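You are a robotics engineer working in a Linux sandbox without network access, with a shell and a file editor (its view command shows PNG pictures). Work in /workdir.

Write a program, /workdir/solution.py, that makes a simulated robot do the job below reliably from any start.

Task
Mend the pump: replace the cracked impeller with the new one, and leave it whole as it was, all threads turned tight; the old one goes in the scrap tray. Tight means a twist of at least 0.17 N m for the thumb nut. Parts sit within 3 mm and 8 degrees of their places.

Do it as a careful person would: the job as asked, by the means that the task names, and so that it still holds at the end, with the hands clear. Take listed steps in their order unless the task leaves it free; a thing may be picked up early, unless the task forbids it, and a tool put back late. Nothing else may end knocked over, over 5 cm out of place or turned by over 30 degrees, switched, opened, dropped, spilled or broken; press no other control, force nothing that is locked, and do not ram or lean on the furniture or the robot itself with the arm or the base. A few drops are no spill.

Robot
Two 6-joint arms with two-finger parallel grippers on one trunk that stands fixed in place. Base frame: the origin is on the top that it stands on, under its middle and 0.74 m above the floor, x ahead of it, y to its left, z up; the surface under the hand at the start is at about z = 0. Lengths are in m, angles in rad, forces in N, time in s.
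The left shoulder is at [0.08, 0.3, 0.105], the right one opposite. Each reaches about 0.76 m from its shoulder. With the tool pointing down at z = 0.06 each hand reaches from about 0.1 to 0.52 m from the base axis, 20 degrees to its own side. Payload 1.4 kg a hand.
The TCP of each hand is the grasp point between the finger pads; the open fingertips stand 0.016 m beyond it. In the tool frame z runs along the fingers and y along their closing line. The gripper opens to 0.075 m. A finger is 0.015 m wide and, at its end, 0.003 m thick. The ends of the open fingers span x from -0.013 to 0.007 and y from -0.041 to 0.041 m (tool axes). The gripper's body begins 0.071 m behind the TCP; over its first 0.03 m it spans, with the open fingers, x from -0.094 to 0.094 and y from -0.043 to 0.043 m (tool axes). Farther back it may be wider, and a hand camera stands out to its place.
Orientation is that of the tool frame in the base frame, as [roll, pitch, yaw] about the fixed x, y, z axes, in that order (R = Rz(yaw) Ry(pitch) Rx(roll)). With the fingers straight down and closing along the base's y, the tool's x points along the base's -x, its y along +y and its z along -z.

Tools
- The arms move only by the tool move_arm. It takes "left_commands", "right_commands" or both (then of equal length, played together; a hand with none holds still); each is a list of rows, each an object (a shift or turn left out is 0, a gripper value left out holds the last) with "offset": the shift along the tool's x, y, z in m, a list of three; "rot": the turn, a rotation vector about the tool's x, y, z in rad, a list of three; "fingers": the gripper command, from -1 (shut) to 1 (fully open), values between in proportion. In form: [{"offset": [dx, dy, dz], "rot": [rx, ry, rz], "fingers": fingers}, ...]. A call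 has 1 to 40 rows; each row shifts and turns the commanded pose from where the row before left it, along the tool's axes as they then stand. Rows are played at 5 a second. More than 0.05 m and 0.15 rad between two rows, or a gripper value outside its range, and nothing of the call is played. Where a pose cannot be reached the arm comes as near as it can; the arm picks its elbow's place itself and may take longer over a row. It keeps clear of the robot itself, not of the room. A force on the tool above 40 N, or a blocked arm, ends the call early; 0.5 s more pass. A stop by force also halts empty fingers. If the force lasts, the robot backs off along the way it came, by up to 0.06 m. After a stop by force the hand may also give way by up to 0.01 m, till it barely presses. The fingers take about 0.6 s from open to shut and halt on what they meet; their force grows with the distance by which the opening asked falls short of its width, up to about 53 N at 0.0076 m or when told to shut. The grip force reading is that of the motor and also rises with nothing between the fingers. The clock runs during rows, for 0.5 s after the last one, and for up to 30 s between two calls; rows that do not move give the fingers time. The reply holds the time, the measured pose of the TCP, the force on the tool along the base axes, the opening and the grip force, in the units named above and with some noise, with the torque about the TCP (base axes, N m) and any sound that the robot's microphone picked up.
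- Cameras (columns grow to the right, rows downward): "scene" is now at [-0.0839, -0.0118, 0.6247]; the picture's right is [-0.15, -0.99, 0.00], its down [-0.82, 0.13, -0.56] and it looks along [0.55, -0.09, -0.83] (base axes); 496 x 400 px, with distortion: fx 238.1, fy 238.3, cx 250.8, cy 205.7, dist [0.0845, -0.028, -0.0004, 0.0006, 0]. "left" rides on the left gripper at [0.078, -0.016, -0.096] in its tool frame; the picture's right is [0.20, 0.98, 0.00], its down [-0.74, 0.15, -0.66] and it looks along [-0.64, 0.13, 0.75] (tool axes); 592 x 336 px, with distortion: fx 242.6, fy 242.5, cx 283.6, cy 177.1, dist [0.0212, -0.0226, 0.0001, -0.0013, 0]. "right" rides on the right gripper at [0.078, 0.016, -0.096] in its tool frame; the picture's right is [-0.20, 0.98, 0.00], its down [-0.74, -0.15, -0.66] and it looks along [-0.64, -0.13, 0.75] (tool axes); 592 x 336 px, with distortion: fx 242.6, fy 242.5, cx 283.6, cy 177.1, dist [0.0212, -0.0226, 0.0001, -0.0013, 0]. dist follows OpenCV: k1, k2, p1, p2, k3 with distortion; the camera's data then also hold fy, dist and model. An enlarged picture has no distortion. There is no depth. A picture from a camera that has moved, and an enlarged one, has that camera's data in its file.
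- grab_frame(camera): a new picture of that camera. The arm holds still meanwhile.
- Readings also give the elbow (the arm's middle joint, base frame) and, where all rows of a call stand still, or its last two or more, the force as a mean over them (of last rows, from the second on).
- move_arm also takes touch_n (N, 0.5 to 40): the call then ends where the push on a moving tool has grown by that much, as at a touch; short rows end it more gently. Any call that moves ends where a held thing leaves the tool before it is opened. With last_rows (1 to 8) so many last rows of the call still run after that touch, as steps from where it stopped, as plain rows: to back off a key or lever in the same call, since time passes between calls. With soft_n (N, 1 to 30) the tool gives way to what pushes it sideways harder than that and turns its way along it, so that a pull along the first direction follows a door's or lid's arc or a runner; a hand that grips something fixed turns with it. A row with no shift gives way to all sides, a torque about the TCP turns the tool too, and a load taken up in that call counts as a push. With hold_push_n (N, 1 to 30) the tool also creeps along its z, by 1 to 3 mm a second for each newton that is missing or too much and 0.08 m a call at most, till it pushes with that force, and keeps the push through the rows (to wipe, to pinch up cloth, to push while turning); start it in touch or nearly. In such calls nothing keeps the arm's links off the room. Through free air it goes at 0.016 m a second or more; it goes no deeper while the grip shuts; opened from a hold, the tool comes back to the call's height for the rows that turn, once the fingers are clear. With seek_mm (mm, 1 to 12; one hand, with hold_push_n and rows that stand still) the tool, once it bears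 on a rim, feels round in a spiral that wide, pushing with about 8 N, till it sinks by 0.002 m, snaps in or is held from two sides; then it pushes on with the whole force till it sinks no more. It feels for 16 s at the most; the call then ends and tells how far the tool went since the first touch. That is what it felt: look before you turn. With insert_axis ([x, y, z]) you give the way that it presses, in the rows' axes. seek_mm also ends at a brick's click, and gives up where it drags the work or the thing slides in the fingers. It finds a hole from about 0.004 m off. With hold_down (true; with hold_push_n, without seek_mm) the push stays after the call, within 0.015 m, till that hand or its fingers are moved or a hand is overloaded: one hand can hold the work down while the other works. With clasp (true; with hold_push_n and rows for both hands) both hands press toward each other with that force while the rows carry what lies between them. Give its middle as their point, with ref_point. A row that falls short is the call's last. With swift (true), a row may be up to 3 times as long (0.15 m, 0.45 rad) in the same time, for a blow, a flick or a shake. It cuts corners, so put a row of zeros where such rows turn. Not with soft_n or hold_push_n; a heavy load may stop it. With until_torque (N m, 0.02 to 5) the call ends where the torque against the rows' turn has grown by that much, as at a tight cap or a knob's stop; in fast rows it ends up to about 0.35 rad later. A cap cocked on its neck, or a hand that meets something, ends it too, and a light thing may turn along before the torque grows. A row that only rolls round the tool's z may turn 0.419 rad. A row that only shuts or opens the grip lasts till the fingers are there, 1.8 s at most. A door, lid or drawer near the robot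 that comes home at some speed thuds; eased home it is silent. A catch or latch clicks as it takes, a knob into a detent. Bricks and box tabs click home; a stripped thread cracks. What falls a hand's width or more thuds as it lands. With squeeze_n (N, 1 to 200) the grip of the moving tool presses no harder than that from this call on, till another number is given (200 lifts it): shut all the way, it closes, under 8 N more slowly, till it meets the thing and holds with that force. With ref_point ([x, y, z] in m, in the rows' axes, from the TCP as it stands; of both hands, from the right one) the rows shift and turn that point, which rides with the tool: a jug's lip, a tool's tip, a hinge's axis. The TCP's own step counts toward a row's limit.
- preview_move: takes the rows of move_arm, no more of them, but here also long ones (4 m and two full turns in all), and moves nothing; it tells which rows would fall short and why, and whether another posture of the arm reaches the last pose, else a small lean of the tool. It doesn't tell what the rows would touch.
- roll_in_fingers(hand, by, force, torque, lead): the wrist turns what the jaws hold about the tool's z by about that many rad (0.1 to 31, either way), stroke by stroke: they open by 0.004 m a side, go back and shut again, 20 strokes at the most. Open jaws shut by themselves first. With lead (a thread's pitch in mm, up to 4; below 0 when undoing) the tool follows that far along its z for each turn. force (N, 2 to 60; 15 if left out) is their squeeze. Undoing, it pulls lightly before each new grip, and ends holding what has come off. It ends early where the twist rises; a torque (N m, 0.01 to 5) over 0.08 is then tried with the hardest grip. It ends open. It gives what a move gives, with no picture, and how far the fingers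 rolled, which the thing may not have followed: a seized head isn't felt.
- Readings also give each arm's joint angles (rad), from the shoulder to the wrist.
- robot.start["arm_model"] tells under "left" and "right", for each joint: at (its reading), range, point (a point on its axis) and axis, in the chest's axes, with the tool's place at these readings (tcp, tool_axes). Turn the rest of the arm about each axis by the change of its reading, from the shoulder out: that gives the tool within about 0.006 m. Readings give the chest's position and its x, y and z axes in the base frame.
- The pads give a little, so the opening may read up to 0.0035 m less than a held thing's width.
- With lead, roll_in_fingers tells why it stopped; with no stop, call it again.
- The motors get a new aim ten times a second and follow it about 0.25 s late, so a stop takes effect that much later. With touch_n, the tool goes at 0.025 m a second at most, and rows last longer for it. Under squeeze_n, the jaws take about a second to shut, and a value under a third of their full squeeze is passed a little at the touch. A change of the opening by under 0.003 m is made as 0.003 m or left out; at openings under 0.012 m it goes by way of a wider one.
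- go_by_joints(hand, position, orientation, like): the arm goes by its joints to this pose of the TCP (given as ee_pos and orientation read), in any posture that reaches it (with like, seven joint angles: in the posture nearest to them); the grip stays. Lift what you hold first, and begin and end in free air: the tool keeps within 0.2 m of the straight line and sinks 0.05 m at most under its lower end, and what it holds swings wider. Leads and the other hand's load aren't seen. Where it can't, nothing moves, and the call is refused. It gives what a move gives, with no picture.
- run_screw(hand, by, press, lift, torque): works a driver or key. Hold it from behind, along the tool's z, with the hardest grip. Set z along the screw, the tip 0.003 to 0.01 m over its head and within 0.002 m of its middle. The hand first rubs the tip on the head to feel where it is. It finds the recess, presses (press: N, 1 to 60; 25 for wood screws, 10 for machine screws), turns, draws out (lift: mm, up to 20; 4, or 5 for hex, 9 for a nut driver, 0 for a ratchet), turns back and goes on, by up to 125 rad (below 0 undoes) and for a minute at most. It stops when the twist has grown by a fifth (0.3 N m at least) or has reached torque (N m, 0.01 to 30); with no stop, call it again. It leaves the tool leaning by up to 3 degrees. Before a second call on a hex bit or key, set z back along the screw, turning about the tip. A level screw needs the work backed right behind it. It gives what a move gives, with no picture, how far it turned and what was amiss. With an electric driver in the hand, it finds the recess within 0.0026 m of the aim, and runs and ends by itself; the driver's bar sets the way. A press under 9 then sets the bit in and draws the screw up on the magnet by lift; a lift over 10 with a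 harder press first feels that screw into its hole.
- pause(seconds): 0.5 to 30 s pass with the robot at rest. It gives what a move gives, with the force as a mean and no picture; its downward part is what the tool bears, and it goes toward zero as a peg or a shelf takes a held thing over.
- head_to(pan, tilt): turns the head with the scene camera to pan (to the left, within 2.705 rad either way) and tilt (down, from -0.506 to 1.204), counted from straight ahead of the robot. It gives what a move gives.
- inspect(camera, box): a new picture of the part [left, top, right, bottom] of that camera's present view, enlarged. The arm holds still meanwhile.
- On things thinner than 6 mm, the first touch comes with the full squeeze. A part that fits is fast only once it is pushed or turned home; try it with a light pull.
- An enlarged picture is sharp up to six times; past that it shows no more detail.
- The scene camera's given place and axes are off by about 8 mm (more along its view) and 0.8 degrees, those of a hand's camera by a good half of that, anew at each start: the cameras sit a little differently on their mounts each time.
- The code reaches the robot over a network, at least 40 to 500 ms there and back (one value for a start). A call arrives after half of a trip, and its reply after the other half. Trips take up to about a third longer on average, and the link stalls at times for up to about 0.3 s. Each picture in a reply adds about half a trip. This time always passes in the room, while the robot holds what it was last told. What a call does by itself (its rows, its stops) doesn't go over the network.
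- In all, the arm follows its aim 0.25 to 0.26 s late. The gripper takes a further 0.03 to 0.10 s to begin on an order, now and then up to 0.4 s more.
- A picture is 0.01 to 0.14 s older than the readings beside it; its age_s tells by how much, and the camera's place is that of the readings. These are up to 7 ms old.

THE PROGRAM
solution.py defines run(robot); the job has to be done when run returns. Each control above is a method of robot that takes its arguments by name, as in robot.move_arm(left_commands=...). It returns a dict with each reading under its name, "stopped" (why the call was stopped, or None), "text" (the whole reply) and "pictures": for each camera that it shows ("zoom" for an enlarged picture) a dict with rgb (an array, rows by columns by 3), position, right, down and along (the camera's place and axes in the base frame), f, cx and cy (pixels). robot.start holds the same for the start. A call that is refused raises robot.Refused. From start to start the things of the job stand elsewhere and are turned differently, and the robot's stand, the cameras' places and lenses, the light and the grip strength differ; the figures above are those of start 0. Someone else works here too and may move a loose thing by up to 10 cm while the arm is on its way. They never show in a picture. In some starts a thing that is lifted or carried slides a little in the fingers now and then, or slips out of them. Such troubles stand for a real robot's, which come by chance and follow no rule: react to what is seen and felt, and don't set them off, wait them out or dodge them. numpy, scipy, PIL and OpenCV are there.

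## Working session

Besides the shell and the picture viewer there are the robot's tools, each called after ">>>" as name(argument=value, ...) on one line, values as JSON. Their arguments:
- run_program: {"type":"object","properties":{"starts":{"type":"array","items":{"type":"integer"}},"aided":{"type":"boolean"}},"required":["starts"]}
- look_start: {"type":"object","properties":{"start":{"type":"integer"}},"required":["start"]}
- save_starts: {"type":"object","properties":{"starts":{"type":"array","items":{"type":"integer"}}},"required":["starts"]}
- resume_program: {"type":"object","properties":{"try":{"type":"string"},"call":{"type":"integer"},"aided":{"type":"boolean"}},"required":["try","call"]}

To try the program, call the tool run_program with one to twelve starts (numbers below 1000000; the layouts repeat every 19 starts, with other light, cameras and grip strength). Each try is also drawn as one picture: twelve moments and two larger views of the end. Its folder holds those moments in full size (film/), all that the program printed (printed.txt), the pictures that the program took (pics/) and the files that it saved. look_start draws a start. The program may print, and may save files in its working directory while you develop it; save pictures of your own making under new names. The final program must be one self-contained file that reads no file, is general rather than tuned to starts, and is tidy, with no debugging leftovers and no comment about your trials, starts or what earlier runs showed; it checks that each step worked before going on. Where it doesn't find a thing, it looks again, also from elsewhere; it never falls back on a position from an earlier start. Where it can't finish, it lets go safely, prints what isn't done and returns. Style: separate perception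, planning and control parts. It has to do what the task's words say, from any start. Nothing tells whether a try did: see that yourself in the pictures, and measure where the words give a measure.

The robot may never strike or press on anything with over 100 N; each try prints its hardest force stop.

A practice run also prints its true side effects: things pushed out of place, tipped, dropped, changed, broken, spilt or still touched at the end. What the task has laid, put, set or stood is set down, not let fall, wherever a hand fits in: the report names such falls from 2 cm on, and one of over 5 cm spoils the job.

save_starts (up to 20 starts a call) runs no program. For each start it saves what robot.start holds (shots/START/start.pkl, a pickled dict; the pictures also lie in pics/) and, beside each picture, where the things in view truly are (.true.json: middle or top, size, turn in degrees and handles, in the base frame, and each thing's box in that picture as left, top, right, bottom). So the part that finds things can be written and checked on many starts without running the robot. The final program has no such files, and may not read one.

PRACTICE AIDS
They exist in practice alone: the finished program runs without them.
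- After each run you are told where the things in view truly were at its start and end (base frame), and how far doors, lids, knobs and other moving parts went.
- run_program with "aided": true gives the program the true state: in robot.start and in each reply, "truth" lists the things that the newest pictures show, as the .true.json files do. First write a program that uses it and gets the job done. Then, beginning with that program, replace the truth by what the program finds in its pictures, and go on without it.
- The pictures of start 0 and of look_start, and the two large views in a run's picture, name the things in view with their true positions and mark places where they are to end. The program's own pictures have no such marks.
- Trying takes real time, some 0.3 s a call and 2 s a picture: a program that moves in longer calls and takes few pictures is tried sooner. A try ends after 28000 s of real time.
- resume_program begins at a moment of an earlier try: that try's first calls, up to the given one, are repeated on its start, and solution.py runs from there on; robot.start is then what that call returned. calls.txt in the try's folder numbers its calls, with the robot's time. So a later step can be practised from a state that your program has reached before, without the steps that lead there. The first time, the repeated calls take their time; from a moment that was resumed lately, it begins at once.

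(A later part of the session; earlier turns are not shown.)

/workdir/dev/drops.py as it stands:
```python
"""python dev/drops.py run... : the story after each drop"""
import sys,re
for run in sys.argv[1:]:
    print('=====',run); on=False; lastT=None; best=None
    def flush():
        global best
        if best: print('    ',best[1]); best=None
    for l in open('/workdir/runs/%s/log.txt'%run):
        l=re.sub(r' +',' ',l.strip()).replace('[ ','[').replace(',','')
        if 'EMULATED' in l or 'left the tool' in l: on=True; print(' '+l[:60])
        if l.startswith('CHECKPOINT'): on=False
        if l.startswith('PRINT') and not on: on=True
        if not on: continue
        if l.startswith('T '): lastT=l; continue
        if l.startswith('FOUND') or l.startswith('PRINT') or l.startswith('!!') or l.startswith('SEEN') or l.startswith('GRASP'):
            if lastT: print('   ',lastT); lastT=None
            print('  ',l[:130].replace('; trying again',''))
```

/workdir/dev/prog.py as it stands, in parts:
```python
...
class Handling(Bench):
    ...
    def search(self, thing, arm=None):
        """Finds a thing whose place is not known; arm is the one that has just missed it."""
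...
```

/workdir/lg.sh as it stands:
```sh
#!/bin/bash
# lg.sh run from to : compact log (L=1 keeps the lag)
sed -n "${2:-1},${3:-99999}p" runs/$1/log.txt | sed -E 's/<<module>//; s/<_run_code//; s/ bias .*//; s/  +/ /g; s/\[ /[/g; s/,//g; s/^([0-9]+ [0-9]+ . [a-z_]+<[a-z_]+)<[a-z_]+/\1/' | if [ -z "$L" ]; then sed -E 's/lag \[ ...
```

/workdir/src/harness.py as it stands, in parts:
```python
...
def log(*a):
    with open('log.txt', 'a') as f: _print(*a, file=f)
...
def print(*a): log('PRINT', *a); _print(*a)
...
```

View /workdir/runs/031_start48/film.png

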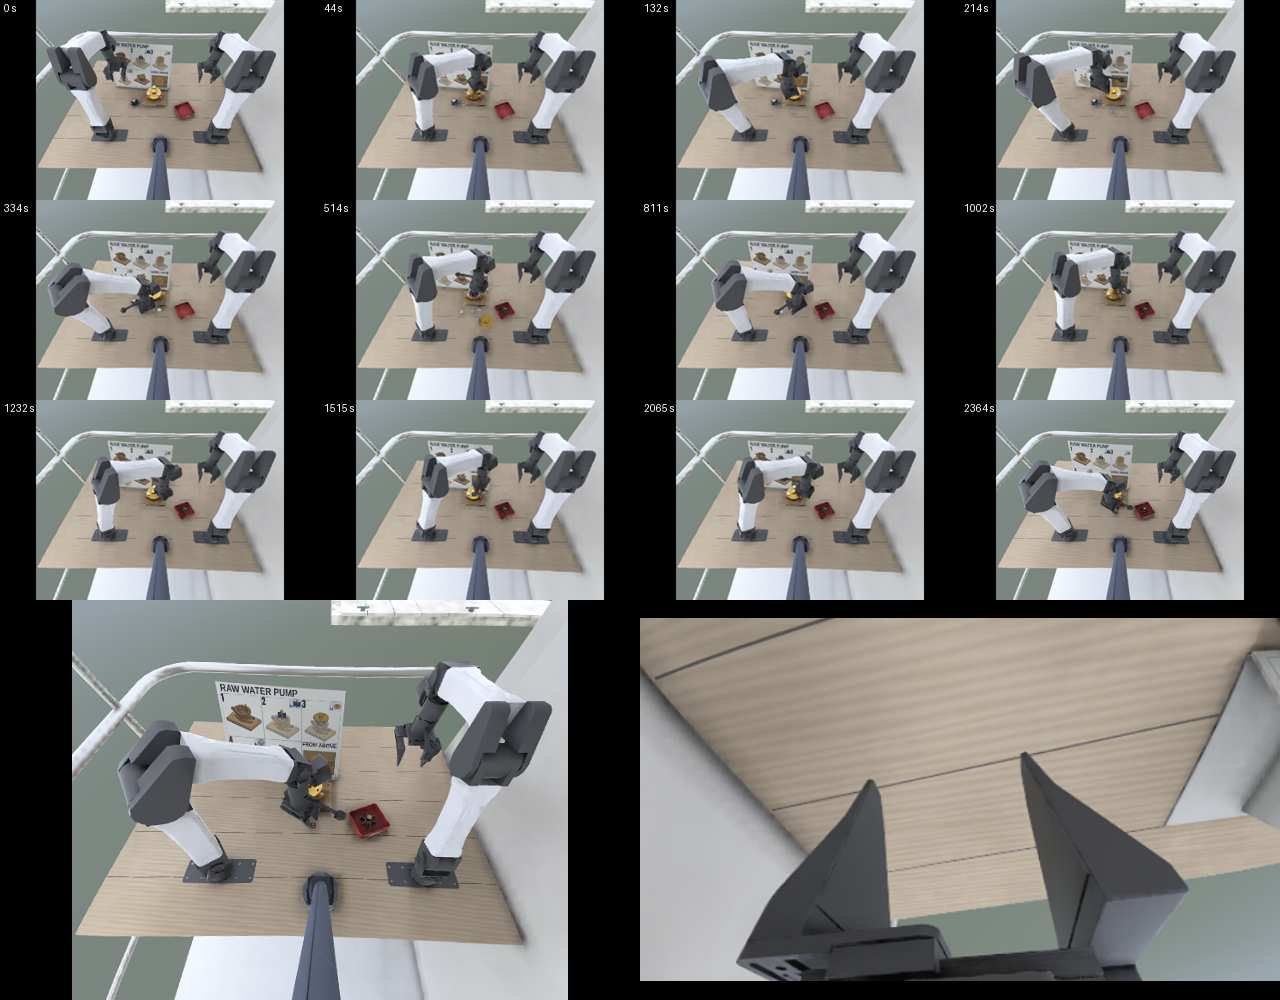

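```bash
cd /workdir && W=170 ./lg.sh 031_start48 880 975 | grep -v "corrected" | cut -c1-160 | head -84
```

```text
534 933 l move<pick_up [209.0 136.1 38.1] [-0.3 0.1] roll -0.57 f [-0.1 0.5 -1.9] mz 0.0 w 0.0212 part [208.8 136.3 13.4]
 T thumb nut (0.155 0.105 0.008) -41.0 180
!! 536 move_arm stopped in row 5 (left hand): the held thing left the tool; the commanded pose is now the measured one stopped in row 5 (left hand): the held th
 T thumb nut (0.154 0.104 0.008) -41.0 180
537 936 l travel<travel [209.1 136.8 132.3] [-0.1 0.1] roll -0.57 f [-0.8 0.6 -0.1] mz -0.01 w 0.0
PRINT the thumb nut 3 slipped out of the fingers; trying again
538 938 l let_go<free_hands [209.2 136.9 132.3] [-0.1 0.1] roll -0.57 f [0.2 -0.2 0.8] mz 0.01 w 0.0338
539 939 l move<free_hands [209.5 137.6 155.3] [-0.4 0.5] roll -0.57 f [-1.3 1.5 -2.5] mz 0.03 w 0.0338
541 944 l travel<travel [307.9 22.2 140.2] [0.1 -0.1] roll 1.90 f [0.7 -1.2 0.4] mz -0.01 w 0.0745
 fit 140 sight_pump<gauge<on_its_axis 0.50 262 at [328.2 56.6 0.6] by [-1.2 -0.1 0.6] [-0.1 0.2 0.2] 0.1s
 fit 141 gauge<on_its_axis<search 0.12 64 at [309.1 21.1 62.5] by [0.1 -0.0 -19.3] [0.0 0.0 -0.0] 0.0s
 fit 142 recognise<spot<spot 0.58 64 at [154.8 105.6 -3.0] by [-0.9 1.9 -3.0] [-0.6 -0.3 0.0] 0.2s
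 fit 143 recognise<spot<spot 0.42 85 at [155.1 101.8 6.5] by [2.6 -1.9 3.3] [0.0 -1.1 -26.1] 0.4s
 fit 144 recognise<spot<spot 0.43 85 at [154.8 106.1 11.8] by [5.4 2.4 6.5] [-0.1 2.5 -54.7] 0.4s
 fit 145 recognise<spot<spot 0.46 94 at [149.8 111.3 11.3] by [2.1 7.6 -0.0] [0.5 -3.3 -48.9] 0.5s
 fit 146 recognise<spot<spot 0.57 116 at [154.9 105.6 18.8] by [-0.8 1.9 2.8] [2.7 2.1 37.0] 0.5s
FOUND left 142 0.58 [154.8 105.6 -3.0] lean 1 to 116
546 955 l travel<travel [154.0 105.1 62.4] [-0.1 0.1] roll 0.00 f [-0.1 0.6 0.3] mz 0.04 w 0.0425
 fit 147 regard<regard<approach 0.71 64 at [153.7 106.8 -5.9] by [-1.1 1.2 -2.9] [0.1 0.1 -0.0] 0.1s
SEEN l True 147 0.71 [153.7 106.8 -5.9] lean 1 to 108
549 958 l travel<travel [153.9 107.4 33.8] [-0.0 0.1] roll 0.00 f [-0.3 0.7 0.6] mz -0.02 w 0.0425
 fit 148 regard<regard<approach 0.67 64 at [154.9 106.7 -6.4] by [1.2 -0.0 -0.5] [0.1 -0.1 0.0] 0.1s
 fit 149 recognise<regard<regard 0.66 64 at [154.8 106.9 -6.3] by [1.1 0.1 -0.3] [-0.0 -0.2 0.0] 0.1s
 fit 150 recognise<regard<regard 0.19 83 at [159.0 102.9 -3.8] by [8.6 -4.0 -0.9] [-2.9 1.3 136.9] 0.4s
 fit 151 recognise<regard<regard 0.35 92 at [151.8 100.1 -0.3] by [4.5 -6.7 0.4] [-0.1 -2.7 76.6] 0.4s
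 fit 152 recognise<regard<regard 0.34 111 at [148.2 112.2 0.6] by [2.5 5.4 -4.7] [-0.8 -5.2 -41.8] 0.4s
 fit 153 recognise<regard<regard 0.73 115 at [154.2 107.6 17.0] by [0.6 0.7 7.0] [-1.2 1.0 -158.8] 0.9s
SEEN l True 148 0.73 [154.9 106.7 -6.4] lean 1 to 122
551 962 l move<grip [154.7 107.6 29.4] [-0.1 0.2] roll -0.00 f [-0.8 0.0 1.1] mz -0.02 w 0.0425
552 963 l move<grip [154.3 106.6 18.3] [-0.1 0.2] roll 0.00 f [0.9 0.2 1.3] mz -0.01 w 0.0425
 T thumb nut (0.154 0.104 0.008) -42.0 180
553 965 l shut<close_on [154.1 106.9 18.3] [-0.2 0.1] roll 0.00 f [0.4 -0.3 -0.7] mz -0.02 w 0.0212
GRASP l True 0.0212 [154.1 106.9 18.3] lean 180 to 144
 T thumb nut (0.154 0.105 0.022) -42.0 180
554 966 l move<pick_up [153.8 107.9 32.1] [-0.3 0.3] roll -0.00 f [-0.2 0.7 -1.3] mz 0.01 w 0.0212 part [153.9 107.6 7.4]
 T thumb nut (0.308 0.015 0.116) 73.0 180
556 970 l travel<travel [309.3 22.0 124.2] [-0.1 -0.0] roll 1.75 f [1.5 -1.1 0.9] mz -0.05 w 0.0212 part [309.6 22.4 99.5]
 T thumb nut (0.308 0.015 0.115) 73.0 180
 fit 154 sight_pump<sight_load<hover 0.71 143 at [330.2 57.9 -0.3] by [0.8 1.2 -0.3] [0.1 0.2 0.4] 0.0s
 fit 155 regard_grip<sight_load<hover 0.59 44 at [308.1 21.3 100.3] by [-0.1 -0.2 0.4] [0.1 -0.7 -0.0] 0.0s
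 T thumb nut (0.308 0.016 0.106) 73.0 180
558 972 l move<hover [308.6 21.9 115.8] [-0.2 -0.6] roll 1.75 f [2.0 -1.3 0.8] mz 0.01 w 0.0212 part [308.7 21.9 91.5]
 T thumb nut (0.309 0.016 0.107) 75.0 180
559 973 l settle<hover [308.5 20.6 116.9] [-0.2 -0.6] roll 1.77 f [1.3 -0.2 -0.7] mz -0.02 w 0.0212 part [308.7 20.6 92.6]
 fit 156 sight_pump<sight_load<hover 0.72 134 at [328.6 55.7 0.5] by [-0.7 -1.0 0.5] [-0.1 0.1 -0.1] 0.0s
 fit 157 regard_grip<sight_load<hover 0.52 44 at [309.2 21.3 92.6] by [-0.2 -0.1 0.6] [0.5 0.0 0.0] 0.0s
 fit 158 regard_grip<sight_load<hover 0.55 44 at [309.3 21.1 95.3] by [-0.1 -0.3 3.3] [4.3 -2.1 0.1] 0.1s
 T thumb nut (0.309 0.016 0.095) 75.0 178
561 976 l dip<mate [309.6 21.7 103.8] [-1.5 0.9] roll 1.77 f [-2.0 1.7 -1.0] mz 0.01 w 0.0212 part [309.2 22.3 79.5]
562 977 l shut<mate [310.0 21.8 103.9] [-1.4 0.8] roll 1.77 f [-0.2 0.3 0.2] mz 0.02 w 0.0212 part [309.6 22.4 79.6]
 T thumb nut (0.309 0.017 0.087) 75.0 179
563 978 l slide<press_home [310.4 23.0 96.2] [-1.3 0.3] roll 1.77 f [1.7 -2.7 1.6] mz 0.01 w 0.0212 part [310.1 23.3 72.0]
 T thumb nut (0.309 0.017 0.084) 75.0 179
564 980 l slide<press_home [309.4 22.3 92.9] [-0.8 -0.2] roll 1.77 f [3.0 -1.3 3.6] mz 0.0 w 0.0212 part [309.3 22.5 68.6]
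565 981 l slide<press_home [309.9 22.8 92.6] [-0.8 -0.2] roll 1.77 f [2.0 -1.2 3.7] mz 0.02 w 0.0212 part [309.8 22.9 68.3]
 T thumb nut (0.309 0.017 0.084) 74.0 179
566 982 l relax<slide [309.6 22.8 92.7] [-0.8 -0.1] roll 1.77 f [0.4 -0.5 0.7] mz 0.0 w 0.0212 part [309.5 23.0 68.4]
 T thumb nut (0.31 0.016 0.084) 88.0 180
567 983 l wind<screw_on [309.3 21.1 92.9] [-0.1 -0.2] roll 2.00 f [2.2 -2.9 1.6] mz -0.04 w 0.0212 part [309.5 21.3 68.6]
568 984 l let_go<release [309.3 21.3 92.7] [-0.2 -0.1] roll 2.00 f [-0.7 0.8 -0.7] mz 0.02 w 0.0346
569 985 l move<release [309.5 22.1 110.2] [-0.1 0.2] roll 2.00 f [-1.3 2.3 -1.8] mz -0.04 w 0.0346
CHECKPOINT 10 call 569
=== STEP 11 tighten thumb nut 3
571 988 l travel<travel [309.1 20.4 110.6] [-0.0 -0.0] roll 2.00 f [1.2 -0.7 1.8] mz 0.01 w 0.0346
 fit 159 sight_pump<take_from_pump<tighten 0.42 205 at [328.8 55.1 0.4] by [-0.6 -1.6 0.4] [-0.1 -0.0 -0.2] 0.1s
 fit 160 sight_pump<take_from_pump<tighten 0.55 239 at [328.6 55.9 0.4] by [-0.7 -0.8 0.4] [-0.2 0.7 -0.2] 0.5s
574 991 l move<grip [308.8 20.3 105.1] [0.1 -0.1] roll 2.01 f [-1.1 -0.3 0.6] mz 0.01 w 0.0346
575 992 l move<grip [308.4 20.5 92.5] [-0.1 0.1] roll 2.00 f [-1.5 1.7 -1.4] mz -0.01 w 0.0346
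 T thumb nut (0.309 0.016 0.084) 87.0 180
576 994 l shut<close_on [308.2 20.6 92.5] [-0.1 0.1] roll 2.00 f [-1.4 0.9 -0.2] mz -0.04 w 0.0216
 T thumb nut (0.309 0.016 0.084) 84.0 180
577 995 l turn_tight<tighten [308.5 20.8 92.3] [0.0 0.1] roll 1.94 f [-2.6 1.4 -0.2] mz 0.02 w 0.0216 part [308.9 21.6 68.3]
 T thumb nut (0.31 0.016 0.084) 81.0 180
578 996 l turn_tight<tighten [308.9 21.1 92.3] [-0.2 0.2] roll 1.88 f [-2.6 2.1 0.0] mz 0.04 w 0.0216 part [309.2 21.9 68.3]
 T thumb nut (0.309 0.017 0.084) 77.0 180
579 998 l turn_tight<tighten [308.2 21.2 92.3] [-0.1 0.1] roll 1.82 f [-2.6 0.7 0.0] mz 0.03 w 0.0216 part [308.6 21.8 68.3]
 T thumb nut (0.309 0.017 0.084) 67.0 180
580 999 l turn_tight<tighten [307.7 21.6 92.1] [-0.3 0.3] roll 1.64 f [-2.3 2.1 0.0] mz -0.01 w 0.0216 part [308.1 22.2 68.1]
 T thumb nut (0.31 0.017 0.084) 57.0 180
581 1000 l turn_tight<tighten [307.1 21.5 92.3] [-0.4 0.3] roll 1.46 f [-1.5 1.4 0.6] mz 0.05 w 0.0216 part [307.5 22.0 68.2]
 T thumb nut (0.31 0.017 0.084) 46.0 179
582 1002 l turn_tight<tighten [306.4 21.1 92.3] [-0.6 0.1] roll 1.29 f [-2.7 1.2 0.0] mz 0.03 w 0.0216 part [306.8 21.5 68.3]
 T thumb nut (0.31 0.017 0.084) 36.0 179
583 1003 l turn_tight<tighten [306.5 21.6 92.3] [-0.3 0.3] roll 1.11 f [-2.4 2.5 -0.5] mz 0.05 w 0.0216 part [307.1 21.9 68.3]
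```

```bash
cd /workdir && W=170 ./lg.sh 031_start48 1362 1392 | grep -v " T thumb" | cut -c1-150; echo ...; W=170 ./lg.sh 031_start48 2750 2790 | grep -v " T thumb" | cut -c1-150
```

```text
778 1265 l turn_tight<tighten [309.7 22.4 94.7] [-0.0 0.5] roll -1.23 f [1.9 -2.2 1.3] mz 0.05 w 0.0216 part [309.5 22.2 69.8]
779 1266 l turn_tight<tighten [309.7 22.2 94.7] [-0.1 0.4] roll -1.42 f [2.9 -1.6 1.7] mz 0.03 w 0.0216 part [309.4 22.1 69.8]
780 1268 l turn_tight<tighten [309.7 22.5 94.6] [0.1 0.3] roll -1.59 f [2.7 -2.1 1.9] mz 0.07 w 0.0216 part [309.5 22.3 69.7]
781 1269 l turn_tight<tighten [309.7 22.3 94.5] [0.2 0.2] roll -1.77 f [0.6 -1.7 1.1] mz 0.04 w 0.0216 part [309.5 22.2 69.6]
782 1270 l turn_tight<tighten [310.9 22.2 94.2] [0.4 -0.0] roll -1.95 f [1.0 -2.2 2.4] mz 0.06 w 0.0216 part [310.7 22.1 69.4]
783 1272 l turn_tight<tighten [311.2 22.2 94.2] [0.2 0.1] roll -2.14 f [1.6 -2.6 1.9] mz 0.03 w 0.0216 part [310.9 22.1 69.3]
!! 784 move_arm stopped in row 13 (left hand): the force on the tool passed its limit at 54 N (the readings are from after the stop); the commanded po
785 1276 l regrip<tighten [312.3 20.6 96.8] [3.7 -3.2] roll 1.05 f [0.8 0.1 -0.2] mz 0.04 w 0.0302
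 fit 175 sight_pump<gauge<regrip 0.57 191 at [328.7 56.9 1.3] by [-0.7 0.2 1.3] [-0.1 -0.2 0.1] 0.1s
 corrected [1.0 -0.3 -1.3] [0.1 0.2 -0.1]
 fit 176 gauge<regrip<tighten 0.38 55 at [309.0 21.2 70.5] by [0.0 0.1 2.0] [-0.0 0.0 -0.0] 0.0s
787 1278 l settle<regrip [323.6 31.9 92.4] [1.7 1.5] roll 1.95 f [1.8 -2.6 1.4] mz -0.05 w 0.0328
788 1279 l settle<regrip [308.8 21.3 94.0] [-0.4 0.2] roll 1.98 f [0.6 0.1 -0.4] mz -0.02 w 0.0328
789 1281 l shut<close_on [309.2 21.4 93.9] [-0.3 0.2] roll 1.98 f [-0.2 -0.4 0.3] mz 0.01 w 0.0212
PRINT the thumb nut 3 does not get tight; trying again
790 1282 l let_go<free_hands [309.2 21.3 93.9] [-0.3 0.2] roll 1.98 f [-0.1 0.5 -0.2] mz -0.02 w 0.0342
791 1284 l move<free_hands [308.9 21.8 116.1] [-0.5 0.3] roll 1.98 f [-0.7 1.3 -1.3] mz 0.04 w 0.0342
793 1286 l travel<travel [308.7 21.2 108.8] [-0.2 0.2] roll 2.00 f [1.7 -0.2 0.7] mz -0.04 w 0.0342
 fit 177 sight_pump<take_from_pump<tighten 0.48 221 at [329.6 57.3 -0.4] by [0.3 0.6 -0.4] [-0.1 0.1 0.3] 0.1s
...
1541 2281 l turn_tight<tighten [308.9 21.4 94.5] [0.0 -0.1] roll -0.51 f [3.4 -3.2 2.1] mz 0.06 w 0.0216 part [308.7 22.2 69.7]
1542 2283 l turn_tight<tighten [308.9 21.7 94.8] [-0.1 0.0] roll -0.70 f [2.0 -1.7 1.3] mz 0.04 w 0.0216 part [308.8 22.6 70.0]
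1543 2284 l turn_tight<tighten [308.9 21.5 94.8] [0.1 -0.0] roll -0.87 f [2.5 -2.8 1.1] mz 0.05 w 0.0216 part [309.1 22.3 70.0]
1544 2285 l turn_tight<tighten [308.9 21.4 94.8] [0.1 -0.1] roll -1.06 f [1.6 -2.5 2.1] mz 0.06 w 0.0216 part [309.3 22.1 70.1]
1545 2286 l turn_tight<tighten [309.2 20.9 94.7] [0.2 -0.3] roll -1.24 f [1.6 -1.4 1.9] mz 0.02 w 0.0216 part [309.7 21.5 70.0]
1546 2288 l turn_tight<tighten [308.8 21.1 94.8] [0.3 -0.2] roll -1.42 f [0.2 -0.3 -0.7] mz 0.02 w 0.0216 part [309.5 21.8 70.1]
1547 2289 l turn_tight<tighten [309.0 21.1 94.9] [-0.2 -0.1] roll -1.60 f [1.6 -2.1 1.5] mz 0.07 w 0.0216 part [309.6 21.6 70.2]
1548 2290 l turn_tight<tighten [309.8 21.3 95.0] [-0.1 0.1] roll -1.77 f [1.6 -2.0 2.4] mz 0.04 w 0.0216 part [310.5 21.8 70.2]
1549 2292 l turn_tight<tighten [309.9 21.8 95.0] [0.3 -0.1] roll -1.96 f [1.6 -1.7 0.4] mz 0.04 w 0.0216 part [310.9 22.1 70.2]
1550 2293 l turn_tight<tighten [310.2 22.0 95.0] [0.0 -0.0] roll -2.14 f [1.1 -2.2 2.3] mz 0.04 w 0.0216 part [311.0 22.1 70.2]
1551 2296 l regrip<tighten [309.8 20.3 92.6] [0.3 0.2] roll 1.99 f [0.4 -0.7 0.0] mz -0.01 w 0.0338
 fit 238 sight_pump<gauge<regrip 0.58 112 at [329.8 57.5 -0.2] by [0.5 0.8 -0.2] [0.1 -0.0 0.0] 0.1s
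 corrected [-0.5 -0.7 0.3] [-0.1 0.0 -0.0]
 fit 239 gauge<regrip<tighten 0.34 64 at [308.9 21.1 70.6] by [-0.0 0.0 2.2] [0.0 -0.0 -0.0] 0.0s
!! 1553 move_arm stopped in row 2 (left hand): the force on the tool passed its limit at 260 N (the readings are from after the stop); the commanded p
1554 2299 l shut<close_on [316.4 52.9 116.0] [4.0 6.6] roll 1.94 f [1.6 -0.4 1.1] mz -0.05 w 0.0295
1555 2300 l let_go<regrip [316.2 52.9 116.1] [3.9 6.6] roll 1.94 f [0.9 0.9 0.2] mz 0.02 w 0.0338
 fit 240 sight_pump<gauge<regrip 0.48 221 at [329.4 57.3 0.9] by [0.1 0.6 0.9] [0.0 -0.1 0.0] 0.1s
 corrected [0.1 -0.6 -0.9] [-0.0 0.1 -0.0]
 fit 241 gauge<regrip<tighten 0.12 64 at [308.7 21.2 78.2] by [-0.2 0.1 9.8] [-0.0 -0.1 -0.0] 0.0s
!! 1557 move_arm stopped in row 3 (left hand): the force on the tool passed its limit at 165 N (the readings are from after the stop); the commanded p
1558 2303 l settle<regrip [314.3 -1.7 125.8] [1.7 -8.8] roll 2.03 f [-2.0 1.5 -0.9] mz -0.01 w 0.0338
1559 2304 l settle<regrip [308.8 20.2 96.0] [-0.1 -0.4] roll 1.98 f [0.2 0.3 1.6] mz 0.0 w 0.0338
1560 2305 l settle<regrip [309.1 20.5 92.0] [-0.3 0.2] roll 1.98 f [-1.3 1.4 -0.3] mz 0.02 w 0.0338
1561 2306 l shut<close_on [308.9 20.5 92.3] [-0.4 0.1] roll 1.98 f [-0.4 1.1 -0.3] mz -0.04 w 0.0209
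```

```bash
cd /workdir && python dev/crops.py 031_start48:142,146,147,148,153,155 && cat dev/crops.py | head -30
```

```text
"""python dev/crops.py run:idx,idx ... : close crops round the fitted pose -> /tmp/a.png"""
import sys
sys.path.insert(0,'/workdir/dev')
from show import *
ims=[]; R=0.03; W=260
for a in sys.argv[1:]:
    if a.startswith('R='): R=float(a[2:]); continue
    run,ks=a.split(':'); P=load(run)
    for k in map(int,ks.split(',')):
        p=P[k]; v=mkview(p); c=apply(p['fit'],.008*UP); px=v.project(c); r=v.f*R/np.linalg.norm(v.pose[:3,3]-c); S=W/2/r
        im=cv2.getRectSubPix(draw(v,mkshape(p),p['fit'],S=S),(W,W),tuple(map(float,px*S)))
        cv2.putText(im,'%s %d %.2f'%(run[-7:],k,p['support']),(4,16),0,.5,(255,255,0),2); ims.append(im)
sheet(ims,'/tmp/a.png',6)
```

View /tmp/a.png

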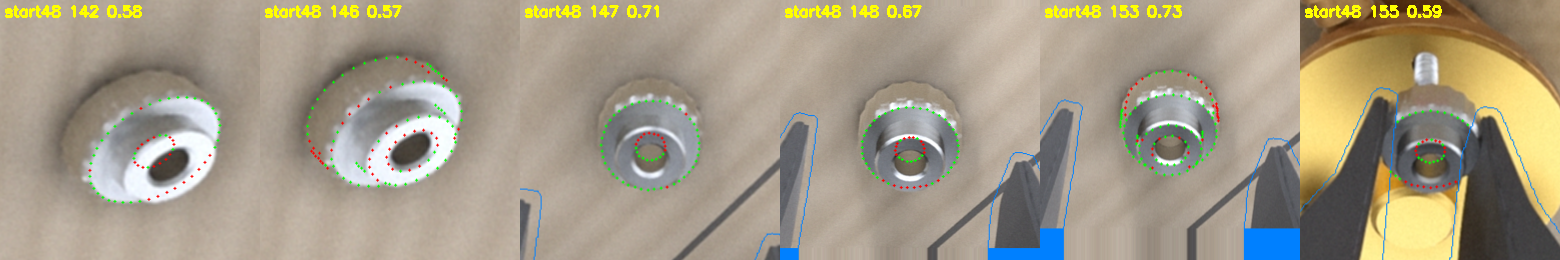

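```bash
cd /workdir && n=$(grep -n "STEP 5" runs/031_start46/log.txt | cut -d: -f1); W=170 ./lg.sh 031_start46 $n $((n+32)) | grep -v "corrected" | cut -c1-150
```

```text
=== STEP 5 put the cracked impeller in the tray
 fit 41 find_camera<meet_pump<take_from_pump 0.65 156 at [404.2 -306.3 114.8] by [5.5 -9.9 -13.8] [-1.0 0.4 1.3] 0.7s
200 352 l travel<travel [397.0 295.3 126.8] [-0.3 -0.2] roll 0.03 f [1.2 0.2 1.1] mz 0.02 w 0.0747
202 357 r travel<travel [300.4 26.4 144.2] [0.3 0.2] roll -1.90 f [-2.1 -1.8 -2.2] mz 0.01 w 0.075
 fit 42 sight_pump<meet_pump<take_from_pump 0.88 378 at [331.6 44.0 9.3] by [5.9 -16.0 9.3] [-3.5 0.7 2.7] 0.7s
 fit 43 sight_pump<meet_pump<take_from_pump 0.88 378 at [325.5 59.9 -0.0] by [-0.1 -0.1 -0.0] [-0.0 0.0 -0.0] 0.1s
206 361 r travel<travel [324.1 57.8 113.1] [2.4 3.3] roll -1.90 f [-0.8 -1.3 -0.8] mz -0.02 w 0.0359
 fit 44 sight_pump<take_from_pump<take_by_the_middle 0.82 311 at [327.3 58.2 -0.8] by [1.6 -1.9 -0.8] [0.0 0.0 -0.1] 0.1s
208 363 r move<grip [325.3 59.2 109.7] [2.1 2.9] roll -1.91 f [-2.0 -1.4 -0.5] mz -0.05 w 0.0359
209 364 r settle<grip [342.2 78.2 110.4] [3.8 4.8] roll -1.89 f [-2.7 -2.8 -1.8] mz 0.01 w 0.0359
210 365 r settle<grip [343.4 78.4 110.8] [4.2 5.0] roll -1.89 f [-0.4 0.5 -0.4] mz 0.03 w 0.0359
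211 366 r settle<grip [345.5 82.1 114.1] [4.9 5.7] roll -1.89 f [-2.7 -2.4 -1.8] mz 0.0 w 0.0359
212 367 r settle<grip [346.5 81.3 113.8] [5.2 5.4] roll -1.89 f [-0.9 -2.5 -1.0] mz 0.04 w 0.0359
213 370 r move<grip [328.4 61.1 91.0] [1.4 1.6] roll -1.91 f [2.5 3.1 0.6] mz 0.01 w 0.0359
214 371 r settle<grip [333.3 67.8 94.8] [1.7 2.4] roll -1.90 f [-1.5 -1.0 -0.2] mz -0.05 w 0.0359
215 372 r settle<grip [331.9 65.6 91.6] [1.4 1.9] roll -1.90 f [1.5 1.3 1.3] mz 0.06 w 0.0359
216 373 r settle<grip [331.7 65.7 91.8] [1.4 1.9] roll -1.90 f [-0.5 0.3 0.7] mz 0.01 w 0.0359
217 375 r shut<close_on [331.6 65.7 91.7] [1.4 1.9] roll -1.90 f [0.5 -0.1 -0.9] mz 0.02 w 0.0
218 376 r let_go<release [331.5 65.8 91.7] [1.4 1.9] roll -1.90 f [0.0 1.0 0.0] mz 0.0 w 0.0359
219 378 r move<release [331.5 65.3 113.8] [3.4 4.4] roll -1.91 f [1.3 1.6 0.3] mz 0.04 w 0.0359
 fit 45 sight_pump<take_from_pump<take_by_the_middle 0.84 304 at [325.0 60.2 0.0] by [-0.7 0.1 0.0] [0.1 0.1 -0.0] 0.1s
221 379 r move<grip [325.2 60.3 108.2] [2.3 2.9] roll -1.91 f [1.6 0.9 0.7] mz 0.02 w 0.0359
222 380 r settle<grip [343.4 78.8 115.3] [4.9 5.3] roll -1.90 f [-1.0 -0.7 0.7] mz -0.06 w 0.0359
223 382 r settle<grip [346.0 82.1 113.2] [4.9 5.4] roll -1.90 f [-2.1 -3.0 -1.3] mz -0.02 w 0.0359
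224 383 r settle<grip [346.0 81.8 113.3] [4.9 5.4] roll -1.90 f [-1.4 -0.7 -0.1] mz -0.01 w 0.0359
225 384 r settle<grip [346.0 81.8 113.3] [4.9 5.5] roll -1.90 f [-0.2 -0.9 -0.8] mz -0.03 w 0.0359
226 386 r move<grip [327.8 61.7 91.8] [1.3 1.6] roll -1.90 f [2.0 2.2 1.7] mz -0.01 w 0.0359
227 388 r settle<grip [332.7 67.4 93.9] [1.5 2.0] roll -1.91 f [-2.5 -2.0 -1.0] mz 0.02 w 0.0359
228 389 r settle<grip [333.1 67.4 93.9] [1.7 2.1] roll -1.90 f [0.8 -0.7 -0.1] mz -0.03 w 0.0359
```

```bash
cd /workdir && python dev/drops.py 031_start38 031_start52 031_start39 031_start49 031_start56 031_start42 031_start45 | cut -c1-110 | grep -v "^   !!" | head -120
```

```text
===== 031_start38
 EMULATED DROP row 2 of 13
    T thumb nut (0.207 0.045 0.008) -84.0 180
   PRINT the thumb nut 2 slipped out of the fingers
   FOUND right 31 0.64 [213.5 50.4 19.4] lean 180 to 168
   SEEN r True 32 0.72 [210.2 54.1 17.6] lean 179 to 151
   SEEN r True 33 0.64 [209.6 54.6 16.9] lean 179 to 145
   GRASP r True 0.0211 [205.7 40.8 17.8] lean 143 to 78
    T thumb nut (0.212 0.009 0.008) 130.0 0
   SEEN r True 40 0.94 [217.0 17.6 2.2] lean 0 to 139
 EMULATED DROP row 10 of 14
    T pump cover (0.408 -0.223 0.013) -64.0 0
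   PRINT the cover slipped out of the fingers
    T cracked impeller (0.33 -0.048 0.069) -90.0 0
   FOUND head 55 0.78 [411.6 -215.8 0.0] lean 0 to -4
 EMULATED DROP row 8 of 15
    T cracked impeller (0.274 -0.141 0.019) 99.0 180
   PRINT the cracked impeller slipped out of the fingers
   FOUND right 59 0.62 [277.3 -134.8 16.0] lean 3 to 15
   SEEN r True 60 0.68 [277.5 -135.1 17.1] lean 2 to 17
   SEEN r True 61 0.68 [277.7 -134.3 17.1] lean 1 to 32
   GRASP r False 0.0 [278.0 -134.5 58.6] lean 180 to -79
   SEEN r True 62 0.68 [276.5 -133.9 17.4] lean 1 to 52
   SEEN r True 63 0.65 [278.0 -134.2 16.5] lean 0 to 81
   GRASP r False 0.0 [277.6 -133.3 59.1] lean 180 to -5
   SEEN r True 64 0.68 [276.4 -133.9 16.9] lean 0 to 85
   SEEN r True 65 0.63 [278.6 -134.4 16.3] lean 0 to 87
   GRASP r False 0.0 [278.3 -134.2 57.2] lean 180 to 171
   PRINT the cracked impeller could not be picked up
   FOUND right 74 0.71 [278.4 -135.0 15.3] lean 1 to -150
   SEEN r True 75 0.66 [277.5 -133.8 16.6] lean 0 to 157
   SEEN r True 76 0.71 [279.0 -133.6 17.7] lean 0 to -178
   GRASP r False 0.0 [280.4 -133.9 59.2] lean 180 to 105
   SEEN r True 77 0.69 [278.2 -135.7 16.8] lean 0 to 104
   SEEN r True 78 0.66 [278.2 -135.0 16.8] lean 1 to 98
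   GRASP r False 0.0 [276.8 -134.1 59.2] lean 180 to -55
   SEEN r True 79 0.68 [277.6 -135.3 17.0] lean 1 to 101
   SEEN r True 80 0.67 [278.4 -134.8 16.5] lean 0 to 86
   GRASP r False 0.0 [278.1 -134.6 58.8] lean 180 to 23
   PRINT the cracked impeller could not be picked up
   FOUND right 110 0.54 [311.8 -117.0 20.5] lean 4 to -130
   SEEN r False 111 0.21 [311.8 -117.0 20.5] lean 4 to -130
   PRINT the cracked impeller is no longer where it stood
   FOUND left 137 0.53 [290.7 -145.9 1.8] lean 2 to 41
   SEEN r True 138 0.48 [278.9 -135.1 13.5] lean 1 to 25
   SEEN r True 139 0.67 [278.3 -134.8 16.8] lean 1 to 61
   GRASP r False 0.0 [278.0 -133.9 58.4] lean 180 to 93
   SEEN r True 140 0.68 [277.0 -134.8 17.0] lean 1 to 83
   SEEN r True 141 0.67 [277.4 -133.9 16.9] lean 1 to 93
   GRASP r False 0.0 [278.5 -134.6 59.7] lean 180 to 97
   SEEN r True 142 0.70 [279.0 -133.8 18.0] lean 0 to 38
   SEEN r True 143 0.70 [278.1 -134.8 17.2] lean 1 to 91
   GRASP r False 0.0 [277.2 -134.9 60.2] lean 180 to -141
   PRINT the cracked impeller could not be picked up
   FOUND head 230 0.52 [292.9 -140.2 0.2] lean 0 to -153
   SEEN r False 231 0.37 [292.9 -140.2 0.2] lean 0 to -153
   PRINT the cracked impeller is no longer where it stood
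===== 031_start52
 EMULATED DROP row 7 of 14
    T pump cover (0.372 -0.188 0.013) -113.0 0
   PRINT the cover slipped out of the fingers
    T cracked impeller (0.33 -0.048 0.069) -90.0 0
   FOUND right 40 0.74 [360.7 -184.3 0.5] lean 0 to -113
 EMULATED DROP row 4 of 14
    T cracked impeller (-0.04 -0.209 0.018) 53.0 132
   PRINT the cracked impeller slipped out of the fingers
===== 031_start39
 EMULATED DROP row 5 of 15
    T pump cover (0.346 -0.177 0.021) -87.0 10
   PRINT the cover slipped out of the fingers
    T cracked impeller (0.28 -0.048 0.069) -90.0 0
   FOUND right 39 0.80 [341.1 -179.6 9.3] lean 10 to -80
   SEEN r True 41 0.72 [341.0 -182.9 9.0] lean 10 to -80
   SEEN r True 43 0.73 [340.3 -182.2 7.8] lean 9 to -77
    T pump cover (0.346 -0.177 0.023) -86.0 8
   GRASP r True 0.0259 [340.6 -184.1 34.7] lean 180 to 89
    T pump cover (0.353 -0.218 0.013) -95.0 0
   SEEN r True 47 0.75 [346.4 -225.5 -0.5] lean 1 to 31
 EMULATED DROP row 1 of 14
    T cracked impeller (0.293 -0.05 0.092) -96.0 46
   PRINT the cracked impeller slipped out of the fingers
===== 031_start49
 EMULATED DROP row 3 of 14
    T pump cover (0.257 0.044 0.086) -78.0 22
   PRINT the cover slipped out of the fingers
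===== 031_start56
 EMULATED DROP row 3 of 13
    T pump cover (0.335 0.068 0.101) -90.0 3
   PRINT the cover slipped out of the fingers
===== 031_start42
 EMULATED DROP row 0 of 16
    T thumb nut (0.378 0.038 0.01) 5.0 53
   PRINT the thumb nut 1 slipped out of the fingers
   FOUND left 20 0.86 [381.8 49.0 7.0] lean 53 to -99
   PRINT the thumb nut 1 is seen where it cannot be gripped
   FOUND left 82 0.81 [378.7 46.4 7.9] lean 54 to -99
    T pump leaflet (0.494 -0.004 0.133) -78.0 0
   SEEN r True 88 0.79 [379.7 43.2 6.9] lean 51 to -95
   PRINT the thumb nut 1 is seen where it cannot be gripped
   FOUND right 258 0.97 [382.4 43.2 10.5] lean 53 to -95
   SEEN l True 261 0.81 [380.1 47.0 5.5] lean 50 to -106
   PRINT the thumb nut 1 is seen where it cannot be gripped
===== 031_start45
 EMULATED DROP row 8 of 14
    T thumb nut (0.17 0.022 0.008) -47.0 0
   PRINT the thumb nut 2 slipped out of the fingers
   FOUND right 27 1.00 [171.9 24.9 1.5] lean 1 to -22
 EMULATED DROP row 6 of 12
    T thumb nut (0.176 -0.118 0.008) -22.0 0
   PRINT the thumb nut 3 slipped out of the fingers
   FOUND head 66 0.92 [177.1 -113.9 -0.0] lean 0 to 46
 EMULATED DROP row 9 of 14
    T pump cover (0.144 0.099 0.013) -60.0 0
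   PRINT the cover slipped out of the fingers
    T cracked impeller (0.28 -0.048 0.069) -90.0 0
   FOUND right 75 0.80 [147.4 101.4 1.6] lean 0 to 58
 EMULATED DROP row 8 of 15
    T scrap tray (0.281 -0.273 0.014) -99.0 0
   PRINT the cracked impeller slipped out of the fingers
```

```bash
cd /workdir && cat > dev/slips.py <<'E'
import glob,re,sys
n=0
for f in sorted(glob.glob('/workdir/runs/0[2-9]*/log.txt')):
    if sys.argv[1:] and not any(a in f for a in sys.argv[1:]): continue
    L=[re.sub(r' +',' ',l.strip()).replace('[ ','[').replace(',','') for l in open(f)]; n+=1; step=''
    for i,l in enumerate(L):
        if l.startswith('=== STEP'): step=l[9:40]
        if 'left the tool' in l and l.startswith('!!') and not any('EMUL' in x for x in L[i-3:i]):
            prev=[x for x in L[i-8:i] if re.match(r'\d+ \d+ [lr] ',x)][-1:]; nxt=[x for x in L[i:i+5] if re.match(r'\d+ \d+ [lr] ',x)][:1]
            T=[x for x in L[i-2:i+8] if x.startswith('T ')][-1:]
            g=lambda x:re.sub(r'^\d+ (\d+) (.) (\w+)\S* (\[[^]]*\]).*',r'\1s \2 \3 \4',x[0]) if x else ''
            print(f.split('/')[-2],step,'|',re.search(r'row \d+',l).group(0),g(prev),'->',g(nxt),T)
print(n,'runs')
E
python dev/slips.py; sed -n 1,12p runs/031_start48/calls.txt | cut -c1-200
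```

```text
024_start18 4 take off the cover | row 3 306s l slide [341.7 56.3 107.9] -> 308s l slide [341.8 57.0 116.1] ['T pump cover (0.33 0.053 0.096) -90.0 0']
029_start14 2 take off thumb nut 2 | row 14 220s r relax [305.8 -8.8 120.7] -> 227s r travel [208.8 30.1 45.3] ['T thumb nut (0.219 0.036 0.01) -57.0 52']
029_start5 4 take off the cover | row 5 335s r relax [283.1 -47.0 120.7] -> 340s r travel [308.5 -101.0 132.6] ['T pump cover (0.28 -0.048 0.085) -91.0 0']
029_start6 10 screw on thumb nut 3 | row 7 738s l move [211.0 45.5 37.8] -> 742s l travel [222.4 38.2 131.9] ['T thumb nut (0.225 0.044 0.008) -138.0 0']
029_start8 10 screw on thumb nut 3 | row 11 1210s l shut [304.5 15.5 102.5] -> 1214s l wind [296.4 2.4 102.3] ['T thumb nut (0.309 0.016 0.084) -24.0 0']
031_start48 4 take off the cover | row 5 357s l relax [328.8 56.5 117.8] -> 362s l travel [267.5 26.6 137.1] ['T pump cover (0.33 0.052 0.085) -91.0 0']
031_start48 10 screw on thumb nut 3 | row 5 933s l move [209.0 136.1 38.1] -> 936s l travel [209.1 136.8 132.3] ['T thumb nut (0.154 0.104 0.008) -41.0 180']
031_start55 1 take off thumb nut 1 | row 9 135s r move [256.2 -16.7 100.4] -> 140s r travel [162.5 -41.6 113.2] ['T thumb nut (0.259 -0.012 0.084) -103.0 0']
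56 runs
1 0.2 s grab_frame
2 2.4 s inspect
3 3.5 s inspect
4 3.8 s inspect
5 5.5 s inspect
6 5.8 s inspect
7 7.3 s inspect
8 8.8 s go_by_joints
9 11.7 s move_arm
10 11.9 s inspect
11 12.9 s inspect
12 14.0 s go_by_joints
```

```bash
cd /workdir && python dev/drops.py 031_start54 031_start43 | cut -c1-110 | grep -v "^   !!" | head -50; grep " T cracked" runs/031_start45/log.txt | tail -1; for s in 39 45 49 56 42; do ls runs/031_start$s/film | tail -3 | tr '\n' ' '; done
```

```text
===== 031_start54
 EMULATED DROP row 8 of 12
    T cracked impeller (0.22 -0.124 0.023) 12.0 0
   PRINT the cracked impeller slipped out of the fingers
   FOUND right 47 0.89 [225.9 -126.6 5.1] lean 1 to -89
 EMULATED DROP row 6 of 14
    T thumb nut (0.201 0.037 0.01) -54.0 52
   PRINT the thumb nut 1 slipped out of the fingers
   FOUND head 104 0.86 [202.1 34.7 5.3] lean 52 to -20
   SEEN l True 107 0.79 [202.7 32.9 9.8] lean 52 to -21
   SEEN l True 108 0.78 [202.8 33.3 10.5] lean 52 to -21
    T thumb nut (0.201 0.037 0.01) -54.0 53
   GRASP l True 0.0231 [208.6 30.5 26.2] lean 168 to 8
    T thumb nut (0.147 -0.004 0.012) 14.0 90
   SEEN l False 111 0.25 [153.4 27.1 16.3] lean 0 to 179
   PRINT the thumb nut 1 does not stand where it was put
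   FOUND left 187 0.67 [151.4 -1.5 12.6] lean 90 to -76
   SEEN l False 189 0.24 [151.4 -1.5 12.6] lean 90 to -76
   PRINT the thumb nut 1 is no longer where it stood
   FOUND right 390 0.76 [158.2 -1.9 13.9] lean 91 to -77
   SEEN l False 392 0.22 [158.2 -1.9 13.9] lean 91 to -77
   PRINT the thumb nut 1 is no longer where it stood
===== 031_start43
 EMULATED DROP row 7 of 13
    T pump cover (0.331 -0.194 0.013) -117.0 0
   PRINT the cover slipped out of the fingers
    T cracked impeller (0.28 -0.048 0.069) -90.0 0
   FOUND right 40 0.77 [331.8 -190.0 1.1] lean 0 to -128
   PRINT the thumb nut 1 is not seen down on the cover
      T cracked impeller (0.304, -0.279, 0.022) -176.0 132
09_625s.png 10_666s.png 11_726s.png 09_561s.png 10_597s.png 11_651s.png 09_352s.png 10_430s.png 11_444s.png 09_284s.png 10_333s.png 11_404s.png 09_680s.png 10_769s.png 11_823s.png 
```

```bash
cd /workdir && cat dev/sh2.py | head -20; grep -n "fit 1\(08\|09\|10\|11\|87\|88\|89\|90\|91\|92\|93\|94\) " runs/031_start54/log.txt | cut -c1-150; python dev/sh2.py 031_start54:108,109,111,187,189,392
```

```text
import sys
sys.path.insert(0,'/workdir/dev')
from show import *
ims=[]
for a in sys.argv[1:]:
    run,ks=a.split(':'); P=load(run)
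    for k in map(int,ks.split(',')):
        p=P[k]; v=mkview(p); sh=mkshape(p)
        ims.append(draw(v,sh,p['fit'],'%s %d %s %.2f'%(run,k,p['tag'][:16],p['support']),S=1.2))
sheet(ims,'/tmp/a.png',2)
567:   fit 108 regard<regard<approach 0.78 84 at [202.8 33.3 10.5] by [0.1 0.3 0.6] [-0.2 0.4 -0.8] 0.1s
578:   fit 109 regard_grip<set_down<put_aside 0.25 46 at [161.3 31.5 19.1] by [-3.0 1.3 -0.0] [-0.4 -0.8 0.0] 0.2s
579:   fit 110 regard_grip<set_down<put_aside 0.65 52 at [172.4 38.8 19.0] by [8.1 8.6 -0.1] [13.0 -31.3 0.1] 0.6s
590:   fit 111 regard<regard<set_down 0.10 59 at [146.1 23.8 17.0] by [-7.3 -3.3 0.7] [-0.0 -0.0 0.0] 0.1s
676:   fit 187 recognise<spot<spot 0.67 109 at [151.4 -1.5 12.6] by [8.6 0.9 1.3] [-0.0 0.3 -76.4] 0.4s
677:   fit 188 recognise<spot<spot 0.36 113 at [154.8 -17.6 12.8] by [4.0 -15.2 -3.2] [1.5 -3.8 -83.5] 0.5s
680:   fit 189 regard<regard<approach 0.36 113 at [149.8 -2.2 6.8] by [-1.6 -0.7 -5.8] [-2.3 -0.9 -2.0] 0.6s
681:   fit 190 recognise<regard<regard 0.18 64 at [147.4 -10.2 -2.3] by [-5.9 -0.9 -3.5] [0.0 0.0 -0.0] 0.2s
682:   fit 191 recognise<regard<regard 0.22 83 at [152.9 -12.0 7.0] by [0.4 -6.0 2.6] [0.4 -2.3 -119.8] 0.9s
683:   fit 192 recognise<regard<regard 0.25 97 at [139.2 -10.2 3.9] by [-12.6 -7.1 -2.6] [-9.5 -2.1 77.2] 0.7s
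684:   fit 193 recognise<regard<regard 0.35 113 at [149.6 -1.7 7.9] by [-1.8 -0.3 -4.5] [-0.8 -0.6 -1.9] 1.1s
685:   fit 194 recognise<regard<regard 0.24 119 at [152.0 -11.4 17.7] by [-1.3 -2.1 0.5] [-1.0 0.1 -41.4] 1.9s
```

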